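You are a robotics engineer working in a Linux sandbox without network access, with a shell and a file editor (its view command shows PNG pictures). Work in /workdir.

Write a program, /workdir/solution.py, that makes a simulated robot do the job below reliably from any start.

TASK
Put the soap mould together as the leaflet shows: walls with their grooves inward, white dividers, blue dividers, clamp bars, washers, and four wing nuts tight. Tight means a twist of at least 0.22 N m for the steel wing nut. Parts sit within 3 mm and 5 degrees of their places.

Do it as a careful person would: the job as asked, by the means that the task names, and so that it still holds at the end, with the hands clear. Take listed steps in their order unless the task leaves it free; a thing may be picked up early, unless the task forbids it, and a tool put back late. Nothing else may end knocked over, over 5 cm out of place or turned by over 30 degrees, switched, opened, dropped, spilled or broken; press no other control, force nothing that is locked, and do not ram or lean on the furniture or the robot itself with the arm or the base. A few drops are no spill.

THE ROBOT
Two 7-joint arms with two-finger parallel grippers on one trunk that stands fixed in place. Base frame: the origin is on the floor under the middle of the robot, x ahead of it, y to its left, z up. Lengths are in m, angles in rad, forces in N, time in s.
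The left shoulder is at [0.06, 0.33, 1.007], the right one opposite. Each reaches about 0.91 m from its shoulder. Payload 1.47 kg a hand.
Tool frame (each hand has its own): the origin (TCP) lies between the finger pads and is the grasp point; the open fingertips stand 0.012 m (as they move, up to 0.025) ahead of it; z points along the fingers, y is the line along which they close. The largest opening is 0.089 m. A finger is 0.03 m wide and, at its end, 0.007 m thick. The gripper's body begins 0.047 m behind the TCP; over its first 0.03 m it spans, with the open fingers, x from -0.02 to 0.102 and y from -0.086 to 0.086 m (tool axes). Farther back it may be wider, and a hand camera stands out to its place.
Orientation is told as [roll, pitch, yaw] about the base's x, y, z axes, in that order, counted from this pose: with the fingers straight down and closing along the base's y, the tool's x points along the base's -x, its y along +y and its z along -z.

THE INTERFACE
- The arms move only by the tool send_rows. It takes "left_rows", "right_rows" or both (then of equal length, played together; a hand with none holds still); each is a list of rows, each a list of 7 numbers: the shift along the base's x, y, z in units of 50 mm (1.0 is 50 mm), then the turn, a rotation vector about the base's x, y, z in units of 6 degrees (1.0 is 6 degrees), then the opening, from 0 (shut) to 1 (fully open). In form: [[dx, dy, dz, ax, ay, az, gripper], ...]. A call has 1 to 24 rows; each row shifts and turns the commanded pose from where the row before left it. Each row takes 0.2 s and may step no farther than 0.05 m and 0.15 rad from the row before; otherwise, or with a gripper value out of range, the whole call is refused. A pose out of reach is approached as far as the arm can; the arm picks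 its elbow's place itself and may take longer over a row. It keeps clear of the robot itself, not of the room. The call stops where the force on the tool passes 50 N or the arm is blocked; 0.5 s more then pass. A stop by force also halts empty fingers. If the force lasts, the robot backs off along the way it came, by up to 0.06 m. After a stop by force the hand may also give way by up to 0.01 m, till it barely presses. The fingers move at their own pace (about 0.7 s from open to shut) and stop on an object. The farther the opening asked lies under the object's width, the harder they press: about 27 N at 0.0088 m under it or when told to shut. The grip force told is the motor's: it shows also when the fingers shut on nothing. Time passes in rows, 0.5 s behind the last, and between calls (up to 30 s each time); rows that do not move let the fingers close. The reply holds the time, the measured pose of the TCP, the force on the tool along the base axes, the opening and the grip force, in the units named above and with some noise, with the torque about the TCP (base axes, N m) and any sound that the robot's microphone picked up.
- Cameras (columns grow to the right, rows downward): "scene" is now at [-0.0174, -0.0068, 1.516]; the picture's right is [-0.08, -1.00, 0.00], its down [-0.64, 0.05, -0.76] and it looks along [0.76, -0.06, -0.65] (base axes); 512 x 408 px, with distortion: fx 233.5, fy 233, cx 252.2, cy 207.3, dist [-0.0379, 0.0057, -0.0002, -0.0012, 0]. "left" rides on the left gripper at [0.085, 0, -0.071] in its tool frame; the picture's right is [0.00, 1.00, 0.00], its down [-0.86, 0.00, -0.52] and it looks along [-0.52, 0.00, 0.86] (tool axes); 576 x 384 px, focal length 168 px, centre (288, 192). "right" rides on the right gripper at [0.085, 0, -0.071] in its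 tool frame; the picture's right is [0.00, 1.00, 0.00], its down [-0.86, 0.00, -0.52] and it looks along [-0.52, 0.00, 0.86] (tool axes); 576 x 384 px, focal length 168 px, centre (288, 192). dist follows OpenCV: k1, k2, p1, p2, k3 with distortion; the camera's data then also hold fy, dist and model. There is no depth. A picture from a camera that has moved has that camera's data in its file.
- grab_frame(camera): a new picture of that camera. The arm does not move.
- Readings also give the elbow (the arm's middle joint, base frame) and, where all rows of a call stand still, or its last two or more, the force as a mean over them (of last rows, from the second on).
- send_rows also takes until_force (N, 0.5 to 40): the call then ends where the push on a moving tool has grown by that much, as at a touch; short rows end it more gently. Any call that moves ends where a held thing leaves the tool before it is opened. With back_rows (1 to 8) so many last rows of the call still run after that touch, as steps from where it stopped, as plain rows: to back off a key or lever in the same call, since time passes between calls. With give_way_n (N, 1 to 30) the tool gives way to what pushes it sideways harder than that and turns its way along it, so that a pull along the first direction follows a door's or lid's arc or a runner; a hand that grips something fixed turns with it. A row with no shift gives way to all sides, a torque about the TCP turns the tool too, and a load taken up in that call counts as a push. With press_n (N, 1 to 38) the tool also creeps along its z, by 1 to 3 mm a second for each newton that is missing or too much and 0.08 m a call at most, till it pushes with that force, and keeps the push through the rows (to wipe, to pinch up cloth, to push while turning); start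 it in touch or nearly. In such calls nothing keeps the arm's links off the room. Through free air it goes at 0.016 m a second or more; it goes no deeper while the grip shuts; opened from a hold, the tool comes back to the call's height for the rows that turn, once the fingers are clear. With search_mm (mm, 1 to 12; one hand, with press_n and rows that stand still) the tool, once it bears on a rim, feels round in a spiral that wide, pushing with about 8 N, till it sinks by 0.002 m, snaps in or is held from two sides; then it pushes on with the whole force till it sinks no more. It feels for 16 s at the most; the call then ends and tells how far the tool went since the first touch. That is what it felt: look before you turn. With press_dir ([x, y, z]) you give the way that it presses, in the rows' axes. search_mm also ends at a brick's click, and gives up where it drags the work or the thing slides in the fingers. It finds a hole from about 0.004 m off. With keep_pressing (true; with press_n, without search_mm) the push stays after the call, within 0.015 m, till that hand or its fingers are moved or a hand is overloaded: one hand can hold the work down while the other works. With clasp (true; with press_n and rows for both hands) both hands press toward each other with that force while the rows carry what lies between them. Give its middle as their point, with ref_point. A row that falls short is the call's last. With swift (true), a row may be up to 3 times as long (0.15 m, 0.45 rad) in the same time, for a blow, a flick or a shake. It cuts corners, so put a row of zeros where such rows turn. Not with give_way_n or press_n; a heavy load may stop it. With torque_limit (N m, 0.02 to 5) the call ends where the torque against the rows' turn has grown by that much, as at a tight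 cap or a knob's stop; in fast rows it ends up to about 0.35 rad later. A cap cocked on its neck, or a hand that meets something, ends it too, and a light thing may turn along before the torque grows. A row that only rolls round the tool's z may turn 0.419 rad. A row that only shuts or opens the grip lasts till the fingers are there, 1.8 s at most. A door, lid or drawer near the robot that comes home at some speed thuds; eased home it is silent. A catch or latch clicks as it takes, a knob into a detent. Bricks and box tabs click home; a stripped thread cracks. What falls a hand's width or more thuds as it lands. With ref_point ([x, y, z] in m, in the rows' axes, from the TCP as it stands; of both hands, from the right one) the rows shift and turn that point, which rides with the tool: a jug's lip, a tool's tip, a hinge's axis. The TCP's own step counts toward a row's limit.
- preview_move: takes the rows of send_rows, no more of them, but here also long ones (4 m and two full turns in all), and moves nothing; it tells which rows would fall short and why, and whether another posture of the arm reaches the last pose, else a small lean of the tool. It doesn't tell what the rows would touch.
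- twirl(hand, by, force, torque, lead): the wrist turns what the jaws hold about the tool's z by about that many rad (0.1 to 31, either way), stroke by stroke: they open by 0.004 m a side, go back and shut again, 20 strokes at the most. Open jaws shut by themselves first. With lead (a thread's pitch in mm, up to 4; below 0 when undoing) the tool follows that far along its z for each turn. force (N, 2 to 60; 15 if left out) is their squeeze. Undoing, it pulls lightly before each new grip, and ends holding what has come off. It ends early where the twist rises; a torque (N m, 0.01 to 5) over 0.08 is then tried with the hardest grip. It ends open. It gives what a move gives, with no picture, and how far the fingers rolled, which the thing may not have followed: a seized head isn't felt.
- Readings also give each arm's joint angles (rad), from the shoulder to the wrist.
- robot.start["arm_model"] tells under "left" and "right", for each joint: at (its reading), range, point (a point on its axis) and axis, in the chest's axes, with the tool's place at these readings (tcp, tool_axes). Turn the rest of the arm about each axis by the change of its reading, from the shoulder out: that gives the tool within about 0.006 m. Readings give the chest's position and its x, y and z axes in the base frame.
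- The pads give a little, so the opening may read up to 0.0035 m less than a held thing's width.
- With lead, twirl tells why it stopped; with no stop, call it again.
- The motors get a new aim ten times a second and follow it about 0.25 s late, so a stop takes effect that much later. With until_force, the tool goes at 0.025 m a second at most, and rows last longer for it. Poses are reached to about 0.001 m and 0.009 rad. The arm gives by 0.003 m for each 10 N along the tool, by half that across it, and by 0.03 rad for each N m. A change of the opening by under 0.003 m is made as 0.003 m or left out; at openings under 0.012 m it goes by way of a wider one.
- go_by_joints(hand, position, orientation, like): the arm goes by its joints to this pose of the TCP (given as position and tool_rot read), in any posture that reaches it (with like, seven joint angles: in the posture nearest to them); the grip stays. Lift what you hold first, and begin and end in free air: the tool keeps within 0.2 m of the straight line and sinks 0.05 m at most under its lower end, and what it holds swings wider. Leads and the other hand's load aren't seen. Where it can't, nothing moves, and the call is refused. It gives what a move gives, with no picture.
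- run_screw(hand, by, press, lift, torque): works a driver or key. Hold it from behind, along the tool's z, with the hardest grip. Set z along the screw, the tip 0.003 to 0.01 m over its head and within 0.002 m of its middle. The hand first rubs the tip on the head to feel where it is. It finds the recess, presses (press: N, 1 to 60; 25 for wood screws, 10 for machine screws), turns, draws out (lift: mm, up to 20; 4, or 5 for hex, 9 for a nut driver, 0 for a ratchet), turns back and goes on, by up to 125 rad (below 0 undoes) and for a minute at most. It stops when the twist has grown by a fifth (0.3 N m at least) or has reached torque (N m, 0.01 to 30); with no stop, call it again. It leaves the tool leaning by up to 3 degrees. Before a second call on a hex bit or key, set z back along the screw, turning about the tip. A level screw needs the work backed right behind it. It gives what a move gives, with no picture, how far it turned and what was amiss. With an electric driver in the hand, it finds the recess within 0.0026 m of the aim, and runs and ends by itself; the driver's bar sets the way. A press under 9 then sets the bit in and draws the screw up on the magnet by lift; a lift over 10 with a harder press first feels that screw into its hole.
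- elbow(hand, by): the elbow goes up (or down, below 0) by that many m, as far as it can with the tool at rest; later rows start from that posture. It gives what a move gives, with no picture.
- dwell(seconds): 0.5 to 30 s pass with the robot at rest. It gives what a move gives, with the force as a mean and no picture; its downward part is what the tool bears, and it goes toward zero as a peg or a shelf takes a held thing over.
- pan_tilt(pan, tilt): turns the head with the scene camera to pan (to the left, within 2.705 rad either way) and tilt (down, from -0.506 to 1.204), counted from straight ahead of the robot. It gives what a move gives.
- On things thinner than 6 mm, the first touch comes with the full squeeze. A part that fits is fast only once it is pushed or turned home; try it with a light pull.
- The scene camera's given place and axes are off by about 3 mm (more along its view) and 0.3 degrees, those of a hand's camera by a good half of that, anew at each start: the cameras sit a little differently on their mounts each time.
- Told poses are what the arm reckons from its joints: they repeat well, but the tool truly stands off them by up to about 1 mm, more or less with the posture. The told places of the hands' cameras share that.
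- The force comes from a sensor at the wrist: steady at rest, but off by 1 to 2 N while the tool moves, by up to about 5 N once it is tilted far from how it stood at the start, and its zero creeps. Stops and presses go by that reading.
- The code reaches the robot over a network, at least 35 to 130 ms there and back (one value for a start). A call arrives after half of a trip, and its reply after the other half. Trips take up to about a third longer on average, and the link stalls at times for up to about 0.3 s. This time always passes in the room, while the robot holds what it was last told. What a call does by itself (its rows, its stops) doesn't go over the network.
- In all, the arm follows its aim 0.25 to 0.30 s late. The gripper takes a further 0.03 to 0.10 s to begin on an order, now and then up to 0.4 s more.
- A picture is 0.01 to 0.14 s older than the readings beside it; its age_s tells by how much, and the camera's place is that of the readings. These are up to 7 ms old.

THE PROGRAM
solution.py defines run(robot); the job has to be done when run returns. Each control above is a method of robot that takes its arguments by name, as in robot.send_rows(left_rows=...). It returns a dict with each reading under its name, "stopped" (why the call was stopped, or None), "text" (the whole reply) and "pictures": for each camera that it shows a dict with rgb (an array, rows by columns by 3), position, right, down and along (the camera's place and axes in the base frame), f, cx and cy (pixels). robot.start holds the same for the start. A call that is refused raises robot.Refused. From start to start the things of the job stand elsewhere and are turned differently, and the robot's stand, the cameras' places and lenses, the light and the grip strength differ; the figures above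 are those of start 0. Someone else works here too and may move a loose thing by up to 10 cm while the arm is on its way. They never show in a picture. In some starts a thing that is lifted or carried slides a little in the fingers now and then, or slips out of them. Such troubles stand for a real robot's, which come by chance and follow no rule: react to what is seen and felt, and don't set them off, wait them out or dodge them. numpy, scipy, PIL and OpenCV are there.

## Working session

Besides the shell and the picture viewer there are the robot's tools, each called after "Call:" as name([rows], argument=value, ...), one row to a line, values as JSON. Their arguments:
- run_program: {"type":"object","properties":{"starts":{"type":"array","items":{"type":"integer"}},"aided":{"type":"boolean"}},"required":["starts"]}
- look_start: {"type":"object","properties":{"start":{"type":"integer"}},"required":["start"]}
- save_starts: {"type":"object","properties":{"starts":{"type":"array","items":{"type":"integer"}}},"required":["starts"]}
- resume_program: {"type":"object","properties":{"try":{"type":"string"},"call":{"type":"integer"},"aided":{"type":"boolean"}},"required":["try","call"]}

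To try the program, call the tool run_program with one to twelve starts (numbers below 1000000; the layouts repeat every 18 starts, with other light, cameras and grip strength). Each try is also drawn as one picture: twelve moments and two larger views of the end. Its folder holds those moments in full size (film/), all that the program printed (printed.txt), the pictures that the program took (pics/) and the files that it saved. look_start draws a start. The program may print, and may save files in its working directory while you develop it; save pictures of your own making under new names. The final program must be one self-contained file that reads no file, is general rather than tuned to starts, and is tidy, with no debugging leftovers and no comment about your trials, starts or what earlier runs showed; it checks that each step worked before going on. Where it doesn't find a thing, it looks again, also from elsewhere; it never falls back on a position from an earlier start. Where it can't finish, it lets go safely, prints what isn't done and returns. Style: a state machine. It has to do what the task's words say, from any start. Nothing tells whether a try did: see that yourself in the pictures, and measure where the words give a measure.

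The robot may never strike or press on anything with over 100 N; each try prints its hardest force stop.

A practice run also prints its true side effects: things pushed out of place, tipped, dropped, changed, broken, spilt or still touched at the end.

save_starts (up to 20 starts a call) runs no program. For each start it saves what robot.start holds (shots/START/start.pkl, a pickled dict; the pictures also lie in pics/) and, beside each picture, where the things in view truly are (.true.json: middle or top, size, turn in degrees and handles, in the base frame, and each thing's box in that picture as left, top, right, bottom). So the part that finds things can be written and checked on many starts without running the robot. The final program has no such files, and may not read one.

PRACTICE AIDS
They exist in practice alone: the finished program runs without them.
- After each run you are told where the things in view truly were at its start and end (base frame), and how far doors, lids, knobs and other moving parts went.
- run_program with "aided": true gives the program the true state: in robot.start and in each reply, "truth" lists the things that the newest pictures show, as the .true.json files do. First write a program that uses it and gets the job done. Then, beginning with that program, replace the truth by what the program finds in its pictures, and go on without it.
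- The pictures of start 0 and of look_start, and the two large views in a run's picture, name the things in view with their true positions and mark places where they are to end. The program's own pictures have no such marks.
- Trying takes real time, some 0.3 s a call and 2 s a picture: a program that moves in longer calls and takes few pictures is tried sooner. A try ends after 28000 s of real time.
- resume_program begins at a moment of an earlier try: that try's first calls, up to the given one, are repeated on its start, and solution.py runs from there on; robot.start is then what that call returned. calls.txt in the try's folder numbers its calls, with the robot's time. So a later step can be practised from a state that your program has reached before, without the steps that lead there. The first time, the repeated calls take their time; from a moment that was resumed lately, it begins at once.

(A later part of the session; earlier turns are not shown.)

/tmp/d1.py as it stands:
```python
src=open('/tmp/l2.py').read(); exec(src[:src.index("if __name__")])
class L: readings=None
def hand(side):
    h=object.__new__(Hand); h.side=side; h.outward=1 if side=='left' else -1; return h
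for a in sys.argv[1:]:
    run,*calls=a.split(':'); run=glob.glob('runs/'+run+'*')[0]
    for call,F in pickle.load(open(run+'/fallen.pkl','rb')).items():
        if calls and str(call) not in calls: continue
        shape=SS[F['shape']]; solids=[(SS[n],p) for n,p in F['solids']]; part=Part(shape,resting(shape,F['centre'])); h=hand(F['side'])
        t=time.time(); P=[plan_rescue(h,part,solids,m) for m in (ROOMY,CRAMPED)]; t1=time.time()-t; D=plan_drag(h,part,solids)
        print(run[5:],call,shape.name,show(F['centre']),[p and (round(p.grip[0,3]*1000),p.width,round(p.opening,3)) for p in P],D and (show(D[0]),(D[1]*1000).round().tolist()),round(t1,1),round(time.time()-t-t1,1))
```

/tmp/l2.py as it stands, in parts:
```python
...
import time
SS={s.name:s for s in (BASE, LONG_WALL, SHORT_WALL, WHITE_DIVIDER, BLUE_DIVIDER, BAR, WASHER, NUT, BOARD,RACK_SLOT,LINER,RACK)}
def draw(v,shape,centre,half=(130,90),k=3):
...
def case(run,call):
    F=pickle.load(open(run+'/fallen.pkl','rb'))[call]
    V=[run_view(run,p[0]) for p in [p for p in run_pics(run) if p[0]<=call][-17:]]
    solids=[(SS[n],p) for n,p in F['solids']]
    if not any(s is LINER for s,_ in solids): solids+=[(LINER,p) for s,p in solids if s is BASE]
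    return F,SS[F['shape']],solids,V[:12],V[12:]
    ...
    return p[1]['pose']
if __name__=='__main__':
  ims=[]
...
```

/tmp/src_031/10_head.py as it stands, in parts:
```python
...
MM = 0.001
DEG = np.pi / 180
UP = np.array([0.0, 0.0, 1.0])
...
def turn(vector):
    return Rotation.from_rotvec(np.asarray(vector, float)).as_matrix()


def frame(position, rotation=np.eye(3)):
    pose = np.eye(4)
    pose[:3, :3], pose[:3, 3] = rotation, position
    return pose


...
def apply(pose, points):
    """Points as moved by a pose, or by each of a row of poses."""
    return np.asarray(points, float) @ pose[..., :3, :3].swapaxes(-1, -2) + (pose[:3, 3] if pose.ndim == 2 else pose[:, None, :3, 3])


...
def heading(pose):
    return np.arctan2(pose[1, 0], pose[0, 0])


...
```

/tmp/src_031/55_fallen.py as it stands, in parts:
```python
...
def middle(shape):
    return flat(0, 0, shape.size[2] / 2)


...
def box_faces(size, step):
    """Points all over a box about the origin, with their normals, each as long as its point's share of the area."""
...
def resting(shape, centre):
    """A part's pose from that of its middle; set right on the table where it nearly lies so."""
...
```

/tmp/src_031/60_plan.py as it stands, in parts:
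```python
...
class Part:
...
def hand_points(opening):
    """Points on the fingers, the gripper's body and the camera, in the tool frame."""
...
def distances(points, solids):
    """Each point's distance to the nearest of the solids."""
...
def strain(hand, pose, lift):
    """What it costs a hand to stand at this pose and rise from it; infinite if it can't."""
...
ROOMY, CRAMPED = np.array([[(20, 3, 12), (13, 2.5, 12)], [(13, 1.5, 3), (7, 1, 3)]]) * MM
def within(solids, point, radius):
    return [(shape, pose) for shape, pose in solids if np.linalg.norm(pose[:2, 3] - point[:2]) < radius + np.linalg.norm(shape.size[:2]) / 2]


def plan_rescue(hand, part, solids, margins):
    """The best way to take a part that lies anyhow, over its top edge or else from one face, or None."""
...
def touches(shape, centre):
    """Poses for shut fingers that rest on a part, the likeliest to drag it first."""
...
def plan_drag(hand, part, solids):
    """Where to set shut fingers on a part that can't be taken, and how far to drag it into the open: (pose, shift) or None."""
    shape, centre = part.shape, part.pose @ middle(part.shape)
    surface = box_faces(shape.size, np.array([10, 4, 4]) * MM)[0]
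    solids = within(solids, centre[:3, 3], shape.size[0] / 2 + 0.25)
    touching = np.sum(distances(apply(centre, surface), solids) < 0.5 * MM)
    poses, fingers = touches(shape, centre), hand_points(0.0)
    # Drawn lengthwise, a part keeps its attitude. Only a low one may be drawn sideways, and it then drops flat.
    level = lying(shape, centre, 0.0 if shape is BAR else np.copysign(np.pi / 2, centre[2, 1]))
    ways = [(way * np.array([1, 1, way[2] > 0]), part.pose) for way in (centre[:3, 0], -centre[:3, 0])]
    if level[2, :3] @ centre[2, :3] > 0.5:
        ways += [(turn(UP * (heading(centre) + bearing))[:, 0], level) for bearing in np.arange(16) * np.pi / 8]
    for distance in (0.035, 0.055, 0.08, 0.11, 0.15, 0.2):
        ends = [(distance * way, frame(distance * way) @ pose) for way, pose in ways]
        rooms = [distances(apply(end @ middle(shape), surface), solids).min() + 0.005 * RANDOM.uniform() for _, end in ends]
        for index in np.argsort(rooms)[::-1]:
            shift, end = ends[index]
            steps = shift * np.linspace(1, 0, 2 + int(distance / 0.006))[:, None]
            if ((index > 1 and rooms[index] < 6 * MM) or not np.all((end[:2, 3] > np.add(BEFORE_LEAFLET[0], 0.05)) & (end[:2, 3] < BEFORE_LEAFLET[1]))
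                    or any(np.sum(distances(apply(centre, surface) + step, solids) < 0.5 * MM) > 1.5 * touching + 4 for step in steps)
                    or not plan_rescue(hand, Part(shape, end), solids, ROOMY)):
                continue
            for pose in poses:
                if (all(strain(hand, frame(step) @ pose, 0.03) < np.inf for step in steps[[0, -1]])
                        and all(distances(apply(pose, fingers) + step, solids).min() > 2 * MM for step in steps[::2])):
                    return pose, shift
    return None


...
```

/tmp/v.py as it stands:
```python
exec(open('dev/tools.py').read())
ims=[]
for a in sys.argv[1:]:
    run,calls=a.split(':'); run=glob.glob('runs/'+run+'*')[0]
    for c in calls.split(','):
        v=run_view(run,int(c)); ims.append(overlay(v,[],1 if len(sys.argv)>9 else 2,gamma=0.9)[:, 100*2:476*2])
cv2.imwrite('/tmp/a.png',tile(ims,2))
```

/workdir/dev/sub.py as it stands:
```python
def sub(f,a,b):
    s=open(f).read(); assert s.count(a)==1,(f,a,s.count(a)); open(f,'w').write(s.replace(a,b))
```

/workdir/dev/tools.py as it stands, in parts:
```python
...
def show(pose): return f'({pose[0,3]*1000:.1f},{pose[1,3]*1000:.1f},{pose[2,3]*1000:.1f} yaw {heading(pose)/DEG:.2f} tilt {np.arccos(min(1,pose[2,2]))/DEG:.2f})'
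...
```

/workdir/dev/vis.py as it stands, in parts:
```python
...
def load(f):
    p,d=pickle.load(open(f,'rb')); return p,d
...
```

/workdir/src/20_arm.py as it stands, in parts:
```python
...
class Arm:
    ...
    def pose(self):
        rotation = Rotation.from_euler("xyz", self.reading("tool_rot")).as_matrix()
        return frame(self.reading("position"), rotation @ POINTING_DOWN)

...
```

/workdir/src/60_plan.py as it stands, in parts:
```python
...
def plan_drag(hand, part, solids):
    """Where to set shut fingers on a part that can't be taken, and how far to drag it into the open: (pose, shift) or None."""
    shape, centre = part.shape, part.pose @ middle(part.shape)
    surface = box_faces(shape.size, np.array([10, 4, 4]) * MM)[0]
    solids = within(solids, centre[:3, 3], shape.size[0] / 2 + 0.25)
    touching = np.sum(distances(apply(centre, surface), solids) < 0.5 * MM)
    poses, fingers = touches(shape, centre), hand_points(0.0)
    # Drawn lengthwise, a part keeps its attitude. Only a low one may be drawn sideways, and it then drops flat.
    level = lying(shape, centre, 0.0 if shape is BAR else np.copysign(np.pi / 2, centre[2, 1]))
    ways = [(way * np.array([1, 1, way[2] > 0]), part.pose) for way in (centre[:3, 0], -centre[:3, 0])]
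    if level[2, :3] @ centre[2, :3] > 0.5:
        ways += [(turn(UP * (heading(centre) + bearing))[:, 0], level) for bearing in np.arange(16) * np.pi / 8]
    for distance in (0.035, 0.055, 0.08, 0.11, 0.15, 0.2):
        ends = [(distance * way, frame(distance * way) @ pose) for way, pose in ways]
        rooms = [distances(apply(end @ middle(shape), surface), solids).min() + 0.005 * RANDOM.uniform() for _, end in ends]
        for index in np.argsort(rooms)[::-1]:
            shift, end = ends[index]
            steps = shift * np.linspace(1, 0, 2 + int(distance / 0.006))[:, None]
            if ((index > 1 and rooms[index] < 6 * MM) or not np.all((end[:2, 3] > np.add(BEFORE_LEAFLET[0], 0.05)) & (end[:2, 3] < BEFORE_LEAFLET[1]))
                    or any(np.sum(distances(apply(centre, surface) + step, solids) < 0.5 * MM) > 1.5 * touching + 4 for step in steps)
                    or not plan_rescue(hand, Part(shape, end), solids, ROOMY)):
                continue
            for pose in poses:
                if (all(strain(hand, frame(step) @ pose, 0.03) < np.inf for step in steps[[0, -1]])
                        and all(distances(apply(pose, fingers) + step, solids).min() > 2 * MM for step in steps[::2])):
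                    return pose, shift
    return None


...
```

View /tmp/a.png

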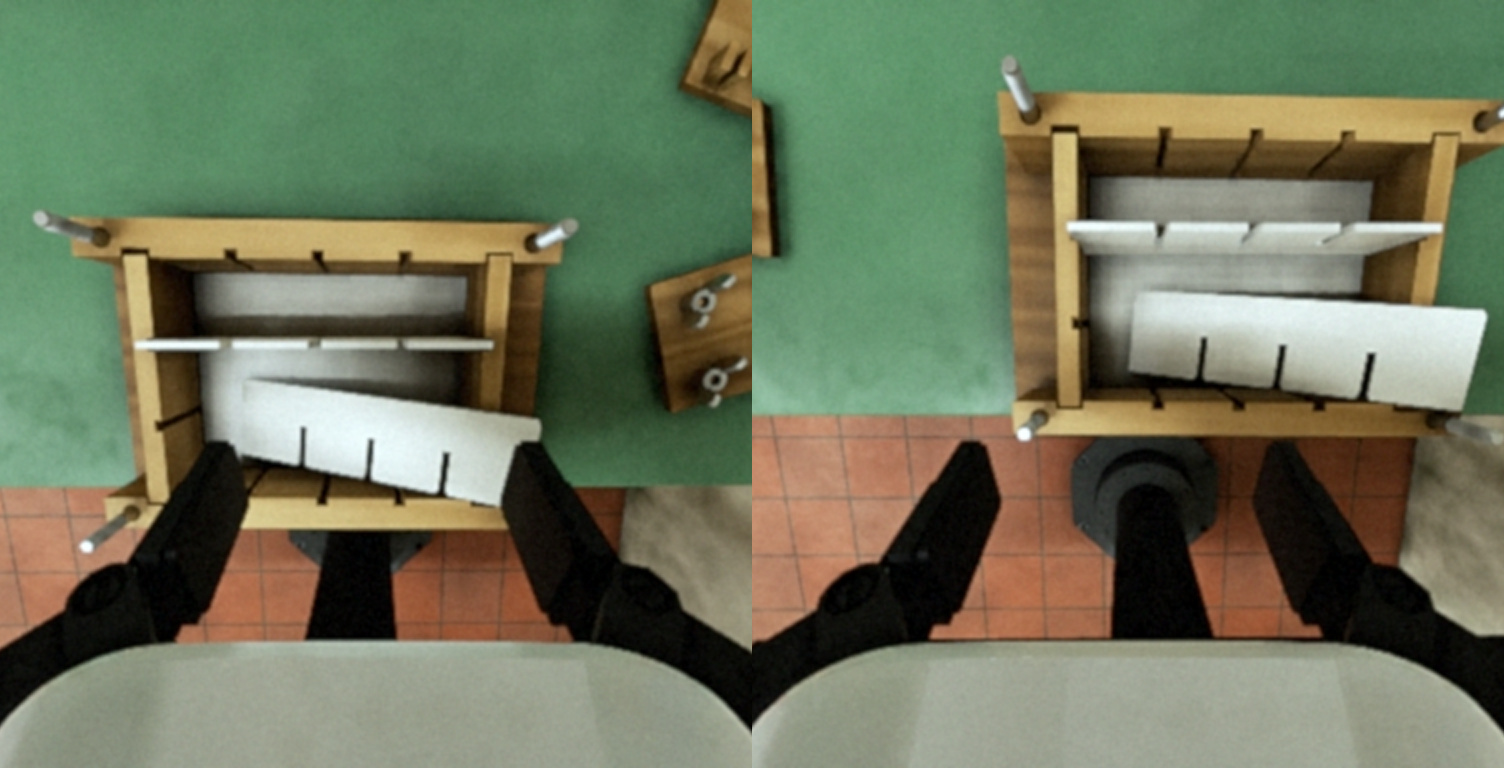

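```bash
cd /workdir && python - <<'E'
exec(open('dev/sub.py').read())
f='src/60_plan.py'
sub(f,'''    ways = [(way * np.array([1, 1, way[2] > 0]), part.pose) for way in (centre[:3, 0], -centre[:3, 0])]
''','''    ways = [(turn(UP * aside * DEG) @ way * (1, 1, way[2] > 0), part.pose) for way in (centre[:3, 0], -centre[:3, 0]) for aside in (0, 12, -12)]
''')
sub(f,'''((index > 1 and rooms[index] < 6 * MM)''','''((ways[index][1] is level and rooms[index] < 6 * MM)''')
E
sed -i 's/RACK_SLOT,LINER,RACK/RACK_SLOT,LINER,RACK/' /tmp/l2.py; OMP_NUM_THREADS=1 python /tmp/d1.py 030_start67:389 030_start71:488 030_start69:383
```

```text
030_start67 389 white divider (489.9,-41.0,788.4 yaw -94.82 tilt 90.43) [None, None] ('(494.7,17.0,803.0 yaw 85.18 tilt 180.00)', [10.0, 32.0, -0.0]) 0.2 0.2
030_start71 488 blue divider (720.6,-184.8,744.6 yaw -177.35 tilt 91.50) [None, (70, np.float64(0.055), np.float64(0.068))] None 0.1 17.5
030_start69 383 white divider (500.9,-56.5,791.7 yaw -93.55 tilt 91.70) [None, (50, np.float64(0.055), np.float64(0.062))] ('(504.5,1.6,804.7 yaw 86.45 tilt 180.00)', [2.0, 33.0, -0.0]) 0.2 0.2
```

```bash
cd /workdir && cat > /tmp/d2.py <<'E'
src=open('/tmp/l2.py').read(); exec(src[:src.index("if __name__")])
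def hand(side):
    h=object.__new__(Hand); h.side=side; h.outward=1 if side=='left' else -1; return h
run=glob.glob('runs/030_start71*')[0]
F=pickle.load(open(run+'/fallen.pkl','rb'))[488]
shape=SS[F['shape']]; solids=[(SS[n],p) for n,p in F['solids']]; part=Part(shape,resting(shape,F['centre'])); h=hand(F['side'])
centre=part.pose@middle(shape); print(show(centre),F['side'],F['truth'])
for s,p in within(solids,centre[:3,3],0.12): print(s.name,show(p))
surface = box_faces(shape.size, np.array([10, 4, 4]) * MM)[0]
print('touching',np.sum(distances(apply(centre, surface), solids) < 0.5 * MM))
poses=touches(shape,centre); fingers=hand_points(0.0)
print(len(poses),sum(strain(h,p,0.03)<np.inf for p in poses),sum(distances(apply(p,fingers),solids).min()>2*MM for p in poses),sum(strain(h,p,0.03)<np.inf and distances(apply(p,fingers),solids).min()>2*MM for p in poses))
for d in (0.035,0.055,0.08):
  for b in range(0,16,2):
    way=turn(UP*(heading(centre)+b*np.pi/8))[:,0]; end=frame(d*way)@part.pose
    print(d,way,round(distances(apply(end@middle(shape),surface),solids).min(),3),bool(plan_rescue(h,Part(shape,end),solids,ROOMY)))
E
OMP_NUM_THREADS=1 python /tmp/d2.py; python /tmp/v.py 030_start71:484,486
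```

```text
(720.6,-184.8,744.6 yaw -177.35 tilt 91.50) right {'name': 'short blue divider', 'centre': [0.721, -0.186, 0.742], 'size': [0.148, 0.004, 0.055], 'yaw': 2.0, 'tilt': 90, 'foot_top_z': [0.74, 0.744]}
blue divider (729.5,-315.5,748.0 yaw 176.70 tilt 0.00)
base (528.8,-11.3,740.0 yaw -90.71 tilt 0.00)
long wall (609.9,-12.8,759.6 yaw 89.13 tilt 0.00)
rack (730.6,-235.9,748.0 yaw 177.64 tilt 0.00)
rack (728.8,-276.0,748.0 yaw 177.68 tilt 0.00)
rack (723.7,-395.7,748.0 yaw 177.69 tilt 0.00)
rack (727.0,-315.9,748.0 yaw 177.86 tilt 0.00)
rack (725.5,-356.9,748.0 yaw 179.27 tilt 0.00)
touching 24
540 347 0 0
0.035 [-1.   -0.05  0.  ] 0.0 False
0.035 [-0.67 -0.74  0.  ] 0.0 True
0.035 [ 0.05 -1.    0.  ] 0.0 False
0.035 [ 0.74 -0.67  0.  ] 0.0 False
0.035 [1.   0.05 0.  ] 0.0 False
0.035 [0.67 0.74 0.  ] 0.0 False
0.035 [-0.05  1.    0.  ] 0.0 False
0.035 [-0.74  0.67  0.  ] 0.0 False
0.055 [-1.   -0.05  0.  ] 0.001 False
0.055 [-0.67 -0.74  0.  ] 0.0 True
0.055 [ 0.05 -1.    0.  ] 0.0 False
0.055 [ 0.74 -0.67  0.  ] 0.0 False
0.055 [1.   0.05 0.  ] 0.0 False
0.055 [0.67 0.74 0.  ] 0.0 False
0.055 [-0.05  1.    0.  ] 0.0 False
0.055 [-0.74  0.67  0.  ] 0.0 False
0.08 [-1.   -0.05  0.  ] 0.001 False
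0.08 [-0.67 -0.74  0.  ] 0.0 True
0.08 [ 0.05 -1.    0.  ] 0.0 False
0.08 [ 0.74 -0.67  0.  ] 0.0 False
0.08 [1.   0.05 0.  ] 0.0 False
0.08 [0.67 0.74 0.  ] 0.0 False
0.08 [-0.05  1.    0.  ] 0.002 False
0.08 [-0.74  0.67  0.  ] 0.0 False
```

View /tmp/a.png

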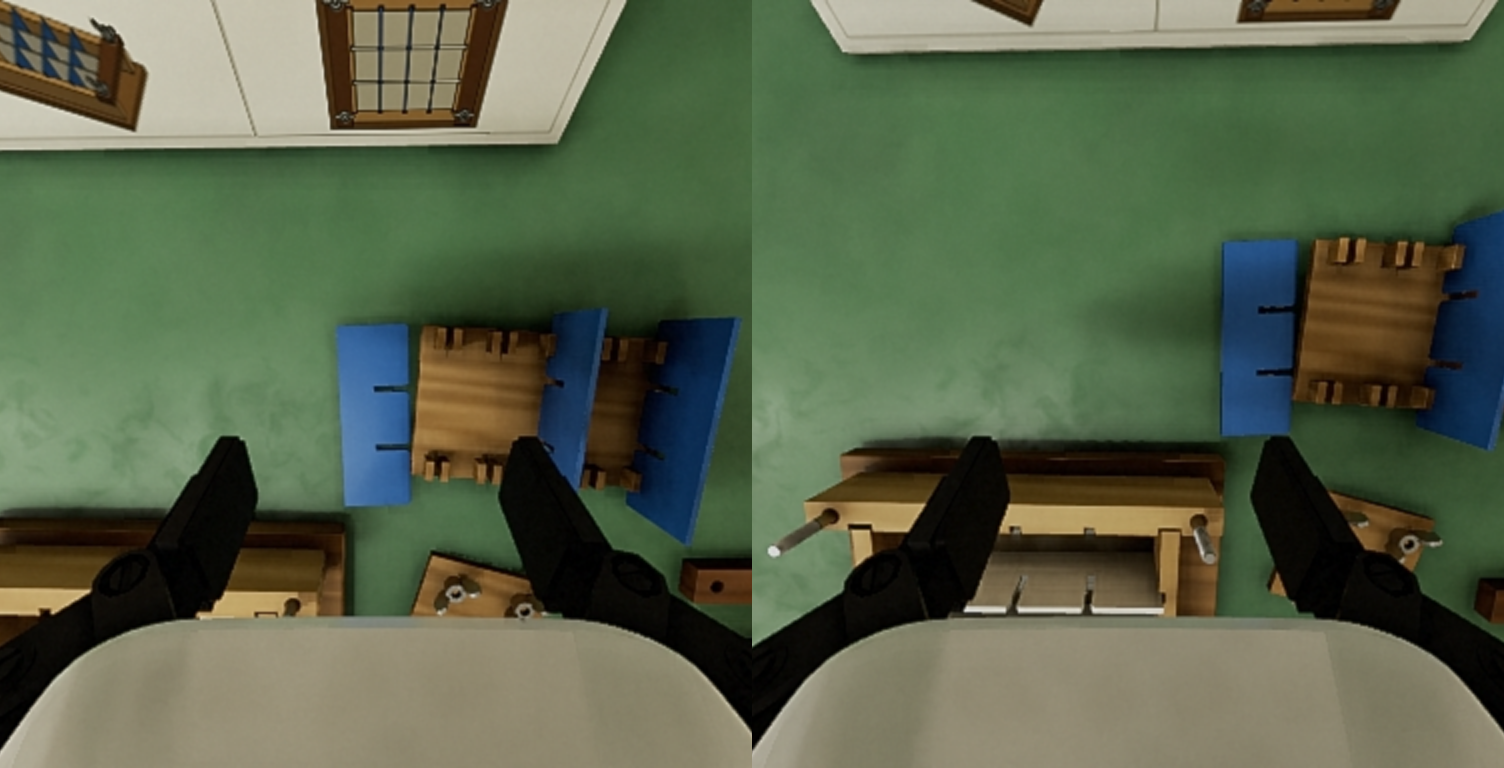

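```bash
cd /workdir && ./mkdrop 1 0.4 0
```

```text
1938 lines
```

Call:
run_program(starts=[67,71,72,79,80,81], aided=true)

```text
start 67: the program ran to its end; ended at 1378 s after 675 calls; force stops 0; side effects: loaf washer2 is still touched; picture: runs/032_start67/film.png
truly, at the start (base frame, m): mould base middle [0.732, -0.069, 0.789], turned -88.0 degrees; long mould wall middle [0.718, 0.146, 0.762], turned -175.0 degrees; short mould wall middle [0.792, 0.279, 0.762], turned 170.0 degrees; clamp bar middle [0.505, -0.118, 0.747], turned -97.0 degrees; long mould wall middle [0.729, 0.216, 0.762], turned 175.0 degrees; short mould wall middle [0.817, 0.354, 0.762], turned 175.0 degrees; clamp bar middle [0.569, -0.093, 0.747], turned -88.0 degrees; long white divider middle [0.773, -0.283, 0.775], turned -18.0 degrees; long white divider middle [0.76, -0.321, 0.775], turned -18.0 degrees; short blue divider middle [0.748, -0.36, 0.775], turned -18.0 degrees; short blue divider middle [0.736, -0.398, 0.775], turned -18.0 degrees; short blue divider middle [0.724, -0.436, 0.775], turned -18.0 degrees; thick washer middle [0.578, 0.392, 0.752], turned -96.0 degrees; thick washer middle [0.636, 0.386, 0.752], turned -96.0 degrees; thick washer middle [0.572, 0.332, 0.752], turned -96.0 degrees; thick washer middle [0.63, 0.326, 0.752], turned -96.0 degrees
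truly, at the end (base frame, m): mould base middle [0.525, -0.011, 0.789], turned -91.0 degrees; long mould wall middle [0.606, -0.011, 0.782], turned 89.0 degrees; short mould wall middle [0.525, -0.11, 0.782], turned -1.0 degrees; clamp bar middle [0.524, -0.128, 0.812], turned 179.0 degrees; long mould wall middle [0.446, -0.008, 0.782], turned -91.0 degrees; short mould wall middle [0.529, 0.09, 0.782], turned 179.0 degrees; clamp bar middle [0.527, 0.108, 0.812], turned 179.0 degrees; long white divider middle [0.55, -0.01, 0.787], turned 89.0 degrees; long white divider middle [0.502, -0.01, 0.787], turned -91.0 degrees; short blue divider middle [0.526, -0.058, 0.787], turned -1.0 degrees; short blue divider middle [0.528, 0.038, 0.787], turned -1.0 degrees; short blue divider middle [0.527, -0.01, 0.787], turned -1.0 degrees; thick washer middle [0.578, 0.392, 0.752], turned -96.0 degrees; thick washer middle [0.636, 0.386, 0.752], turned -96.0 degrees; thick washer middle [0.572, 0.332, 0.815], turned -96.0 degrees; thick washer middle [0.63, 0.326, 0.752], turned -96.0 degrees
Setback: dropped on purpose.
Setback: dropped on purpose.
Setback: dropped on purpose.
Setback: dropped on purpose.
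Setback: dropped on purpose.
stopped at the first small part

start 71: the program ran to its end; ended at 1538 s after 710 calls; force stops 0; side effects: none; picture: runs/032_start71/film.png
truly, at the start (base frame, m): mould base middle [0.768, -0.028, 0.789], turned -88.0 degrees; long mould wall middle [0.717, 0.172, 0.762], turned -179.0 degrees; short mould wall middle [0.76, 0.27, 0.762], turned 177.0 degrees; clamp bar middle [0.492, -0.086, 0.747], turned -105.0 degrees; long mould wall middle [0.645, 0.224, 0.762], turned 178.0 degrees; short mould wall middle [0.736, 0.318, 0.762], turned 170.0 degrees; clamp bar middle [0.578, -0.066, 0.747], turned -82.0 degrees; long white divider middle [0.731, -0.237, 0.775], turned -3.0 degrees; long white divider middle [0.729, -0.277, 0.775], turned -3.0 degrees; short blue divider middle [0.727, -0.317, 0.775], turned -3.0 degrees; short blue divider middle [0.726, -0.357, 0.775], turned -3.0 degrees; short blue divider middle [0.724, -0.397, 0.775], turned -3.0 degrees; thick washer middle [0.559, 0.392, 0.752], turned -118.0 degrees; thick washer middle [0.61, 0.364, 0.752], turned -118.0 degrees; thick washer middle [0.531, 0.339, 0.752], turned -118.0 degrees; thick washer middle [0.582, 0.311, 0.752], turned -118.0 degrees
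truly, at the end (base frame, m): mould base middle [0.529, -0.011, 0.789], turned -91.0 degrees; long mould wall middle [0.449, -0.011, 0.782], turned -91.0 degrees; short mould wall middle [0.528, -0.112, 0.782], turned -1.0 degrees; clamp bar middle [0.581, -0.512, 0.747], turned 90.0 degrees; long mould wall middle [0.61, -0.014, 0.782], turned 89.0 degrees; short mould wall middle [0.53, 0.088, 0.782], turned 179.0 degrees; clamp bar middle [0.501, -0.491, 0.747], turned 90.0 degrees; long white divider middle [0.506, -0.01, 0.787], turned 89.0 degrees; long white divider middle [0.554, -0.012, 0.787], turned 89.0 degrees; short blue divider middle [0.727, -0.316, 0.775], turned -3.0 degrees; short blue divider middle [0.633, -0.19, 0.742], turned 4.0 degrees; short blue divider middle [0.724, -0.394, 0.776], turned -3.0 degrees; thick washer middle [0.559, 0.392, 0.752], turned -118.0 degrees; thick washer middle [0.61, 0.364, 0.752], turned -118.0 degrees; thick washer middle [0.531, 0.339, 0.752], turned -118.0 degrees; thick washer middle [0.582, 0.311, 0.752], turned -118.0 degrees
Setback: dropped on purpose.
Setback: dropped on purpose.
Setback: dropped on purpose.
Setback: the blue divider lies where it can't be taken.
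Setback: the blue divider lies where it can't be taken.
Setback: the blue divider lies where it can't be taken.
Setback: the blue divider lies where it can't be taken.
Setback: the blue divider lies where it can't be taken.
Setback: the blue divider lies where it can't be taken.
Setback: the blue divider lies where it can't be taken.
Setback: the blue divider lies where it can't be taken.
Not done: middle blue divider, left blue divider, right blue divider, left clamp bar, right clamp bar, far right washer, far left washer, near right washer, near left washer, far right wing nut, far left wing nut, near right wing nut, near left wing nut.

start 72: the program ran to its end; ended at 2126 s after 1000 calls; force stops 0; side effects: none; picture: runs/032_start72/film.png
truly, at the start (base frame, m): mould base middle [0.763, -0.046, 0.789], turned -93.0 degrees; long mould wall middle [0.716, 0.149, 0.762], turned 176.0 degrees; short mould wall middle [0.739, 0.264, 0.762], turned 161.0 degrees; clamp bar middle [0.48, -0.011, 0.747], turned -98.0 degrees; long mould wall middle [0.727, 0.201, 0.762], turned 178.0 degrees; short mould wall middle [0.783, 0.348, 0.762], turned -176.0 degrees; clamp bar middle [0.6, 0.009, 0.747], turned -101.0 degrees; long white divider middle [0.754, -0.291, 0.775], turned -20.0 degrees; long white divider middle [0.74, -0.329, 0.775], turned -20.0 degrees; short blue divider middle [0.727, -0.366, 0.775], turned -20.0 degrees; short blue divider middle [0.713, -0.404, 0.775], turned -20.0 degrees; short blue divider middle [0.7, -0.442, 0.775], turned -20.0 degrees; thick washer middle [0.506, 0.335, 0.752], turned -98.0 degrees; thick washer middle [0.564, 0.327, 0.752], turned -98.0 degrees; thick washer middle [0.498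, 0.276, 0.752], turned -98.0 degrees; thick washer middle [0.555, 0.268, 0.752], turned -98.0 degrees
truly, at the end (base frame, m): mould base middle [0.528, -0.021, 0.789], turned -90.0 degrees; long mould wall middle [0.447, -0.021, 0.782], turned -90.0 degrees; short mould wall middle [0.529, -0.121, 0.782], turned 0.0 degrees; clamp bar middle [0.577, -0.59, 0.747], turned 90.0 degrees; long mould wall middle [0.609, -0.022, 0.782], turned 90.0 degrees; short mould wall middle [0.527, 0.079, 0.782], turned 180.0 degrees; clamp bar middle [0.501, -0.49, 0.747], turned 90.0 degrees; long white divider middle [0.504, -0.021, 0.787], turned 91.0 degrees; long white divider middle [0.551, -0.021, 0.787], turned 91.0 degrees; short blue divider middle [0.727, -0.367, 0.775], turned -20.0 degrees; short blue divider middle [0.581, 0.49, 0.767], turned -45.0 degrees; short blue divider middle [0.528, -0.021, 0.787], turned 0.0 degrees; thick washer middle [0.506, 0.335, 0.752], turned -98.0 degrees; thick washer middle [0.564, 0.327, 0.752], turned -98.0 degrees; thick washer middle [0.498, 0.276, 0.752], turned -98.0 degrees; thick washer middle [0.555, 0.268, 0.752], turned -98.0 degrees
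Setback: dropped on purpose.
Setback: the fingers did not get the white divider.
Setback: the fingers did not get the white divider.
Setback: dropped on purpose.
Setback: the fingers did not get the blue divider.
Setback: the left blue divider does not go in.
Setback: the left blue divider does not go in.
Setback: the fingers did not get the blue divider.
Setback: the left blue divider does not go in.
Setback: the blue divider lies where it can't be taken.
Not done: left blue divider, right blue divider, left clamp bar, right clamp bar, far right washer, far left washer, near right washer, near left washer, far right wing nut, far left wing nut, near right wing nut, near left wing nut.

start 79: the program ran to its end; ended at 774 s after 405 calls; force stops 0; side effects: loaf washer3 is still touched; picture: runs/032_start79/film.png
truly, at the start (base frame, m): mould base middle [0.757, -0.05, 0.789], turned -92.0 degrees; long mould wall middle [0.691, 0.153, 0.762], turned 175.0 degrees; short mould wall middle [0.727, 0.267, 0.762], turned 179.0 degrees; clamp bar middle [0.521, -0.135, 0.747], turned -86.0 degrees; long mould wall middle [0.74, 0.207, 0.762], turned 180.0 degrees; short mould wall middle [0.801, 0.335, 0.762], turned -149.0 degrees; clamp bar middle [0.59, -0.043, 0.747], turned -97.0 degrees; long white divider middle [0.772, -0.245, 0.775], turned -8.0 degrees; long white divider middle [0.767, -0.285, 0.775], turned -8.0 degrees; short blue divider middle [0.762, -0.325, 0.775], turned -8.0 degrees; short blue divider middle [0.756, -0.364, 0.775], turned -8.0 degrees; short blue divider middle [0.751, -0.404, 0.775], turned -8.0 degrees; thick washer middle [0.591, 0.399, 0.752], turned -108.0 degrees; thick washer middle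 [0.647, 0.381, 0.752], turned -108.0 degrees; thick washer middle [0.573, 0.342, 0.752], turned -108.0 degrees; thick washer middle [0.629, 0.324, 0.752], turned -108.0 degrees
truly, at the end (base frame, m): mould base middle [0.531, -0.02, 0.789], turned -91.0 degrees; long mould wall middle [0.612, -0.021, 0.782], turned 89.0 degrees; short mould wall middle [0.53, -0.12, 0.782], turned -1.0 degrees; clamp bar middle [0.528, -0.137, 0.812], turned 179.0 degrees; long mould wall middle [0.451, -0.018, 0.782], turned -91.0 degrees; short mould wall middle [0.533, 0.081, 0.782], turned 179.0 degrees; clamp bar middle [0.535, 0.097, 0.812], turned 179.0 degrees; long white divider middle [0.507, -0.019, 0.787], turned 89.0 degrees; long white divider middle [0.555, -0.02, 0.787], turned 89.0 degrees; short blue divider middle [0.532, 0.029, 0.787], turned -1.0 degrees; short blue divider middle [0.53, -0.068, 0.787], turned -1.0 degrees; short blue divider middle [0.531, -0.019, 0.787], turned -1.0 degrees; thick washer middle [0.591, 0.399, 0.752], turned -108.0 degrees; thick washer middle [0.647, 0.381, 0.752], turned -108.0 degrees; thick washer middle [0.573, 0.342, 0.752], turned -108.0 degrees; thick washer middle [0.629, 0.323, 0.815], turned -112.0 degrees
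Setback: dropped on purpose.
Setback: dropped on purpose.
stopped at the first small part

start 80: the program ran to its end; ended at 908 s after 483 calls; force stops 0; side effects: loaf washer1 is still touched; picture: runs/032_start80/film.png
truly, at the start (base frame, m): mould base middle [0.758, -0.044, 0.789], turned -96.0 degrees; long mould wall middle [0.716, 0.16, 0.762], turned -174.0 degrees; short mould wall middle [0.725, 0.29, 0.762], turned 180.0 degrees; clamp bar middle [0.505, -0.012, 0.747], turned -80.0 degrees; long mould wall middle [0.722, 0.22, 0.762], turned -176.0 degrees; short mould wall middle [0.721, 0.349, 0.762], turned 164.0 degrees; clamp bar middle [0.586, -0.076, 0.747], turned -84.0 degrees; long white divider middle [0.737, -0.256, 0.775], turned 20.0 degrees; long white divider middle [0.751, -0.293, 0.775], turned 20.0 degrees; short blue divider middle [0.764, -0.331, 0.775], turned 20.0 degrees; short blue divider middle [0.778, -0.369, 0.775], turned 20.0 degrees; short blue divider middle [0.791, -0.406, 0.775], turned 20.0 degrees; thick washer middle [0.507, 0.367, 0.752], turned -113.0 degrees; thick washer middle [0.561, 0.344, 0.752], turned -113.0 degrees; thick washer middle [0.484, 0.312, 0.752], turned -113.0 degrees; thick washer middle [0.537, 0.289, 0.752], turned -113.0 degrees
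truly, at the end (base frame, m): mould base middle [0.527, -0.013, 0.789], turned -91.0 degrees; long mould wall middle [0.608, -0.015, 0.782], turned 89.0 degrees; short mould wall middle [0.528, -0.114, 0.782], turned -1.0 degrees; clamp bar middle [0.527, -0.131, 0.812], turned 179.0 degrees; long mould wall middle [0.448, -0.013, 0.782], turned -90.0 degrees; short mould wall middle [0.53, 0.086, 0.782], turned 179.0 degrees; clamp bar middle [0.529, 0.104, 0.812], turned 179.0 degrees; long white divider middle [0.553, -0.014, 0.787], turned 89.0 degrees; long white divider middle [0.505, -0.014, 0.787], turned 89.0 degrees; short blue divider middle [0.529, -0.014, 0.787], turned -1.0 degrees; short blue divider middle [0.53, 0.034, 0.787], turned -1.0 degrees; short blue divider middle [0.528, -0.061, 0.787], turned -1.0 degrees; thick washer middle [0.507, 0.367, 0.752], turned -113.0 degrees; thick washer middle [0.559, 0.343, 0.814], turned -113.0 degrees; thick washer middle [0.484, 0.312, 0.752], turned -113.0 degrees; thick washer middle [0.537, 0.289, 0.752], turned -113.0 degrees
Setback: the left arm stopped on its way: stopped in row 5 (left hand): the held thing left the tool; the commanded pose is now the measured one.
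Setback: dropped on purpose.
Setback: dropped on purpose.
Setback: dropped on purpose.
stopped at the first small part

start 81: the program ran to its end; ended at 1920 s after 904 calls; force stops 0; side effects: loaf washer2 is still touched; picture: runs/032_start81/film.png
truly, at the start (base frame, m): mould base middle [0.722, -0.045, 0.789], turned -91.0 degrees; long mould wall middle [0.684, 0.142, 0.762], turned 176.0 degrees; short mould wall middle [0.702, 0.257, 0.762], turned -179.0 degrees; clamp bar middle [0.51, -0.117, 0.747], turned -75.0 degrees; long mould wall middle [0.646, 0.205, 0.762], turned -174.0 degrees; short mould wall middle [0.716, 0.361, 0.762], turned 159.0 degrees; clamp bar middle [0.582, -0.05, 0.747], turned -90.0 degrees; long white divider middle [0.734, -0.305, 0.775], turned 30.0 degrees; long white divider middle [0.754, -0.34, 0.775], turned 30.0 degrees; short blue divider middle [0.774, -0.374, 0.775], turned 30.0 degrees; short blue divider middle [0.794, -0.409, 0.775], turned 30.0 degrees; short blue divider middle [0.814, -0.444, 0.775], turned 30.0 degrees; thick washer middle [0.533, 0.382, 0.752], turned -106.0 degrees; thick washer middle [0.589, 0.366, 0.752], turned -106.0 degrees; thick washer middle [0.517, 0.325, 0.752], turned -106.0 degrees; thick washer middle [0.572, 0.309, 0.752], turned -106.0 degrees
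truly, at the end (base frame, m): mould base middle [0.527, -0.011, 0.789], turned -91.0 degrees; long mould wall middle [0.608, -0.011, 0.782], turned 89.0 degrees; short mould wall middle [0.528, -0.11, 0.782], turned 179.0 degrees; clamp bar middle [0.526, -0.128, 0.812], turned 179.0 degrees; long mould wall middle [0.447, -0.009, 0.782], turned -91.0 degrees; short mould wall middle [0.528, 0.09, 0.782], turned 179.0 degrees; clamp bar middle [0.529, 0.108, 0.812], turned 179.0 degrees; long white divider middle [0.552, -0.01, 0.787], turned -90.0 degrees; long white divider middle [0.504, -0.01, 0.787], turned 90.0 degrees; short blue divider middle [0.528, -0.01, 0.787], turned 0.0 degrees; short blue divider middle [0.528, -0.058, 0.787], turned 0.0 degrees; short blue divider middle [0.528, 0.038, 0.787], turned 0.0 degrees; thick washer middle [0.533, 0.382, 0.752], turned -107.0 degrees; thick washer middle [0.589, 0.366, 0.752], turned -107.0 degrees; thick washer middle [0.516, 0.325, 0.815], turned -107.0 degrees; thick washer middle [0.572, 0.309, 0.752], turned -106.0 degrees
Setback: dropped on purpose.
Setback: dropped on purpose.
Setback: the short wall is not where it was.
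Setback: dropped on purpose.
Setback: dropped on purpose.
Setback: dropped on purpose.
Setback: dropped on purpose.
Setback: dropped on purpose.
stopped at the first small part
```

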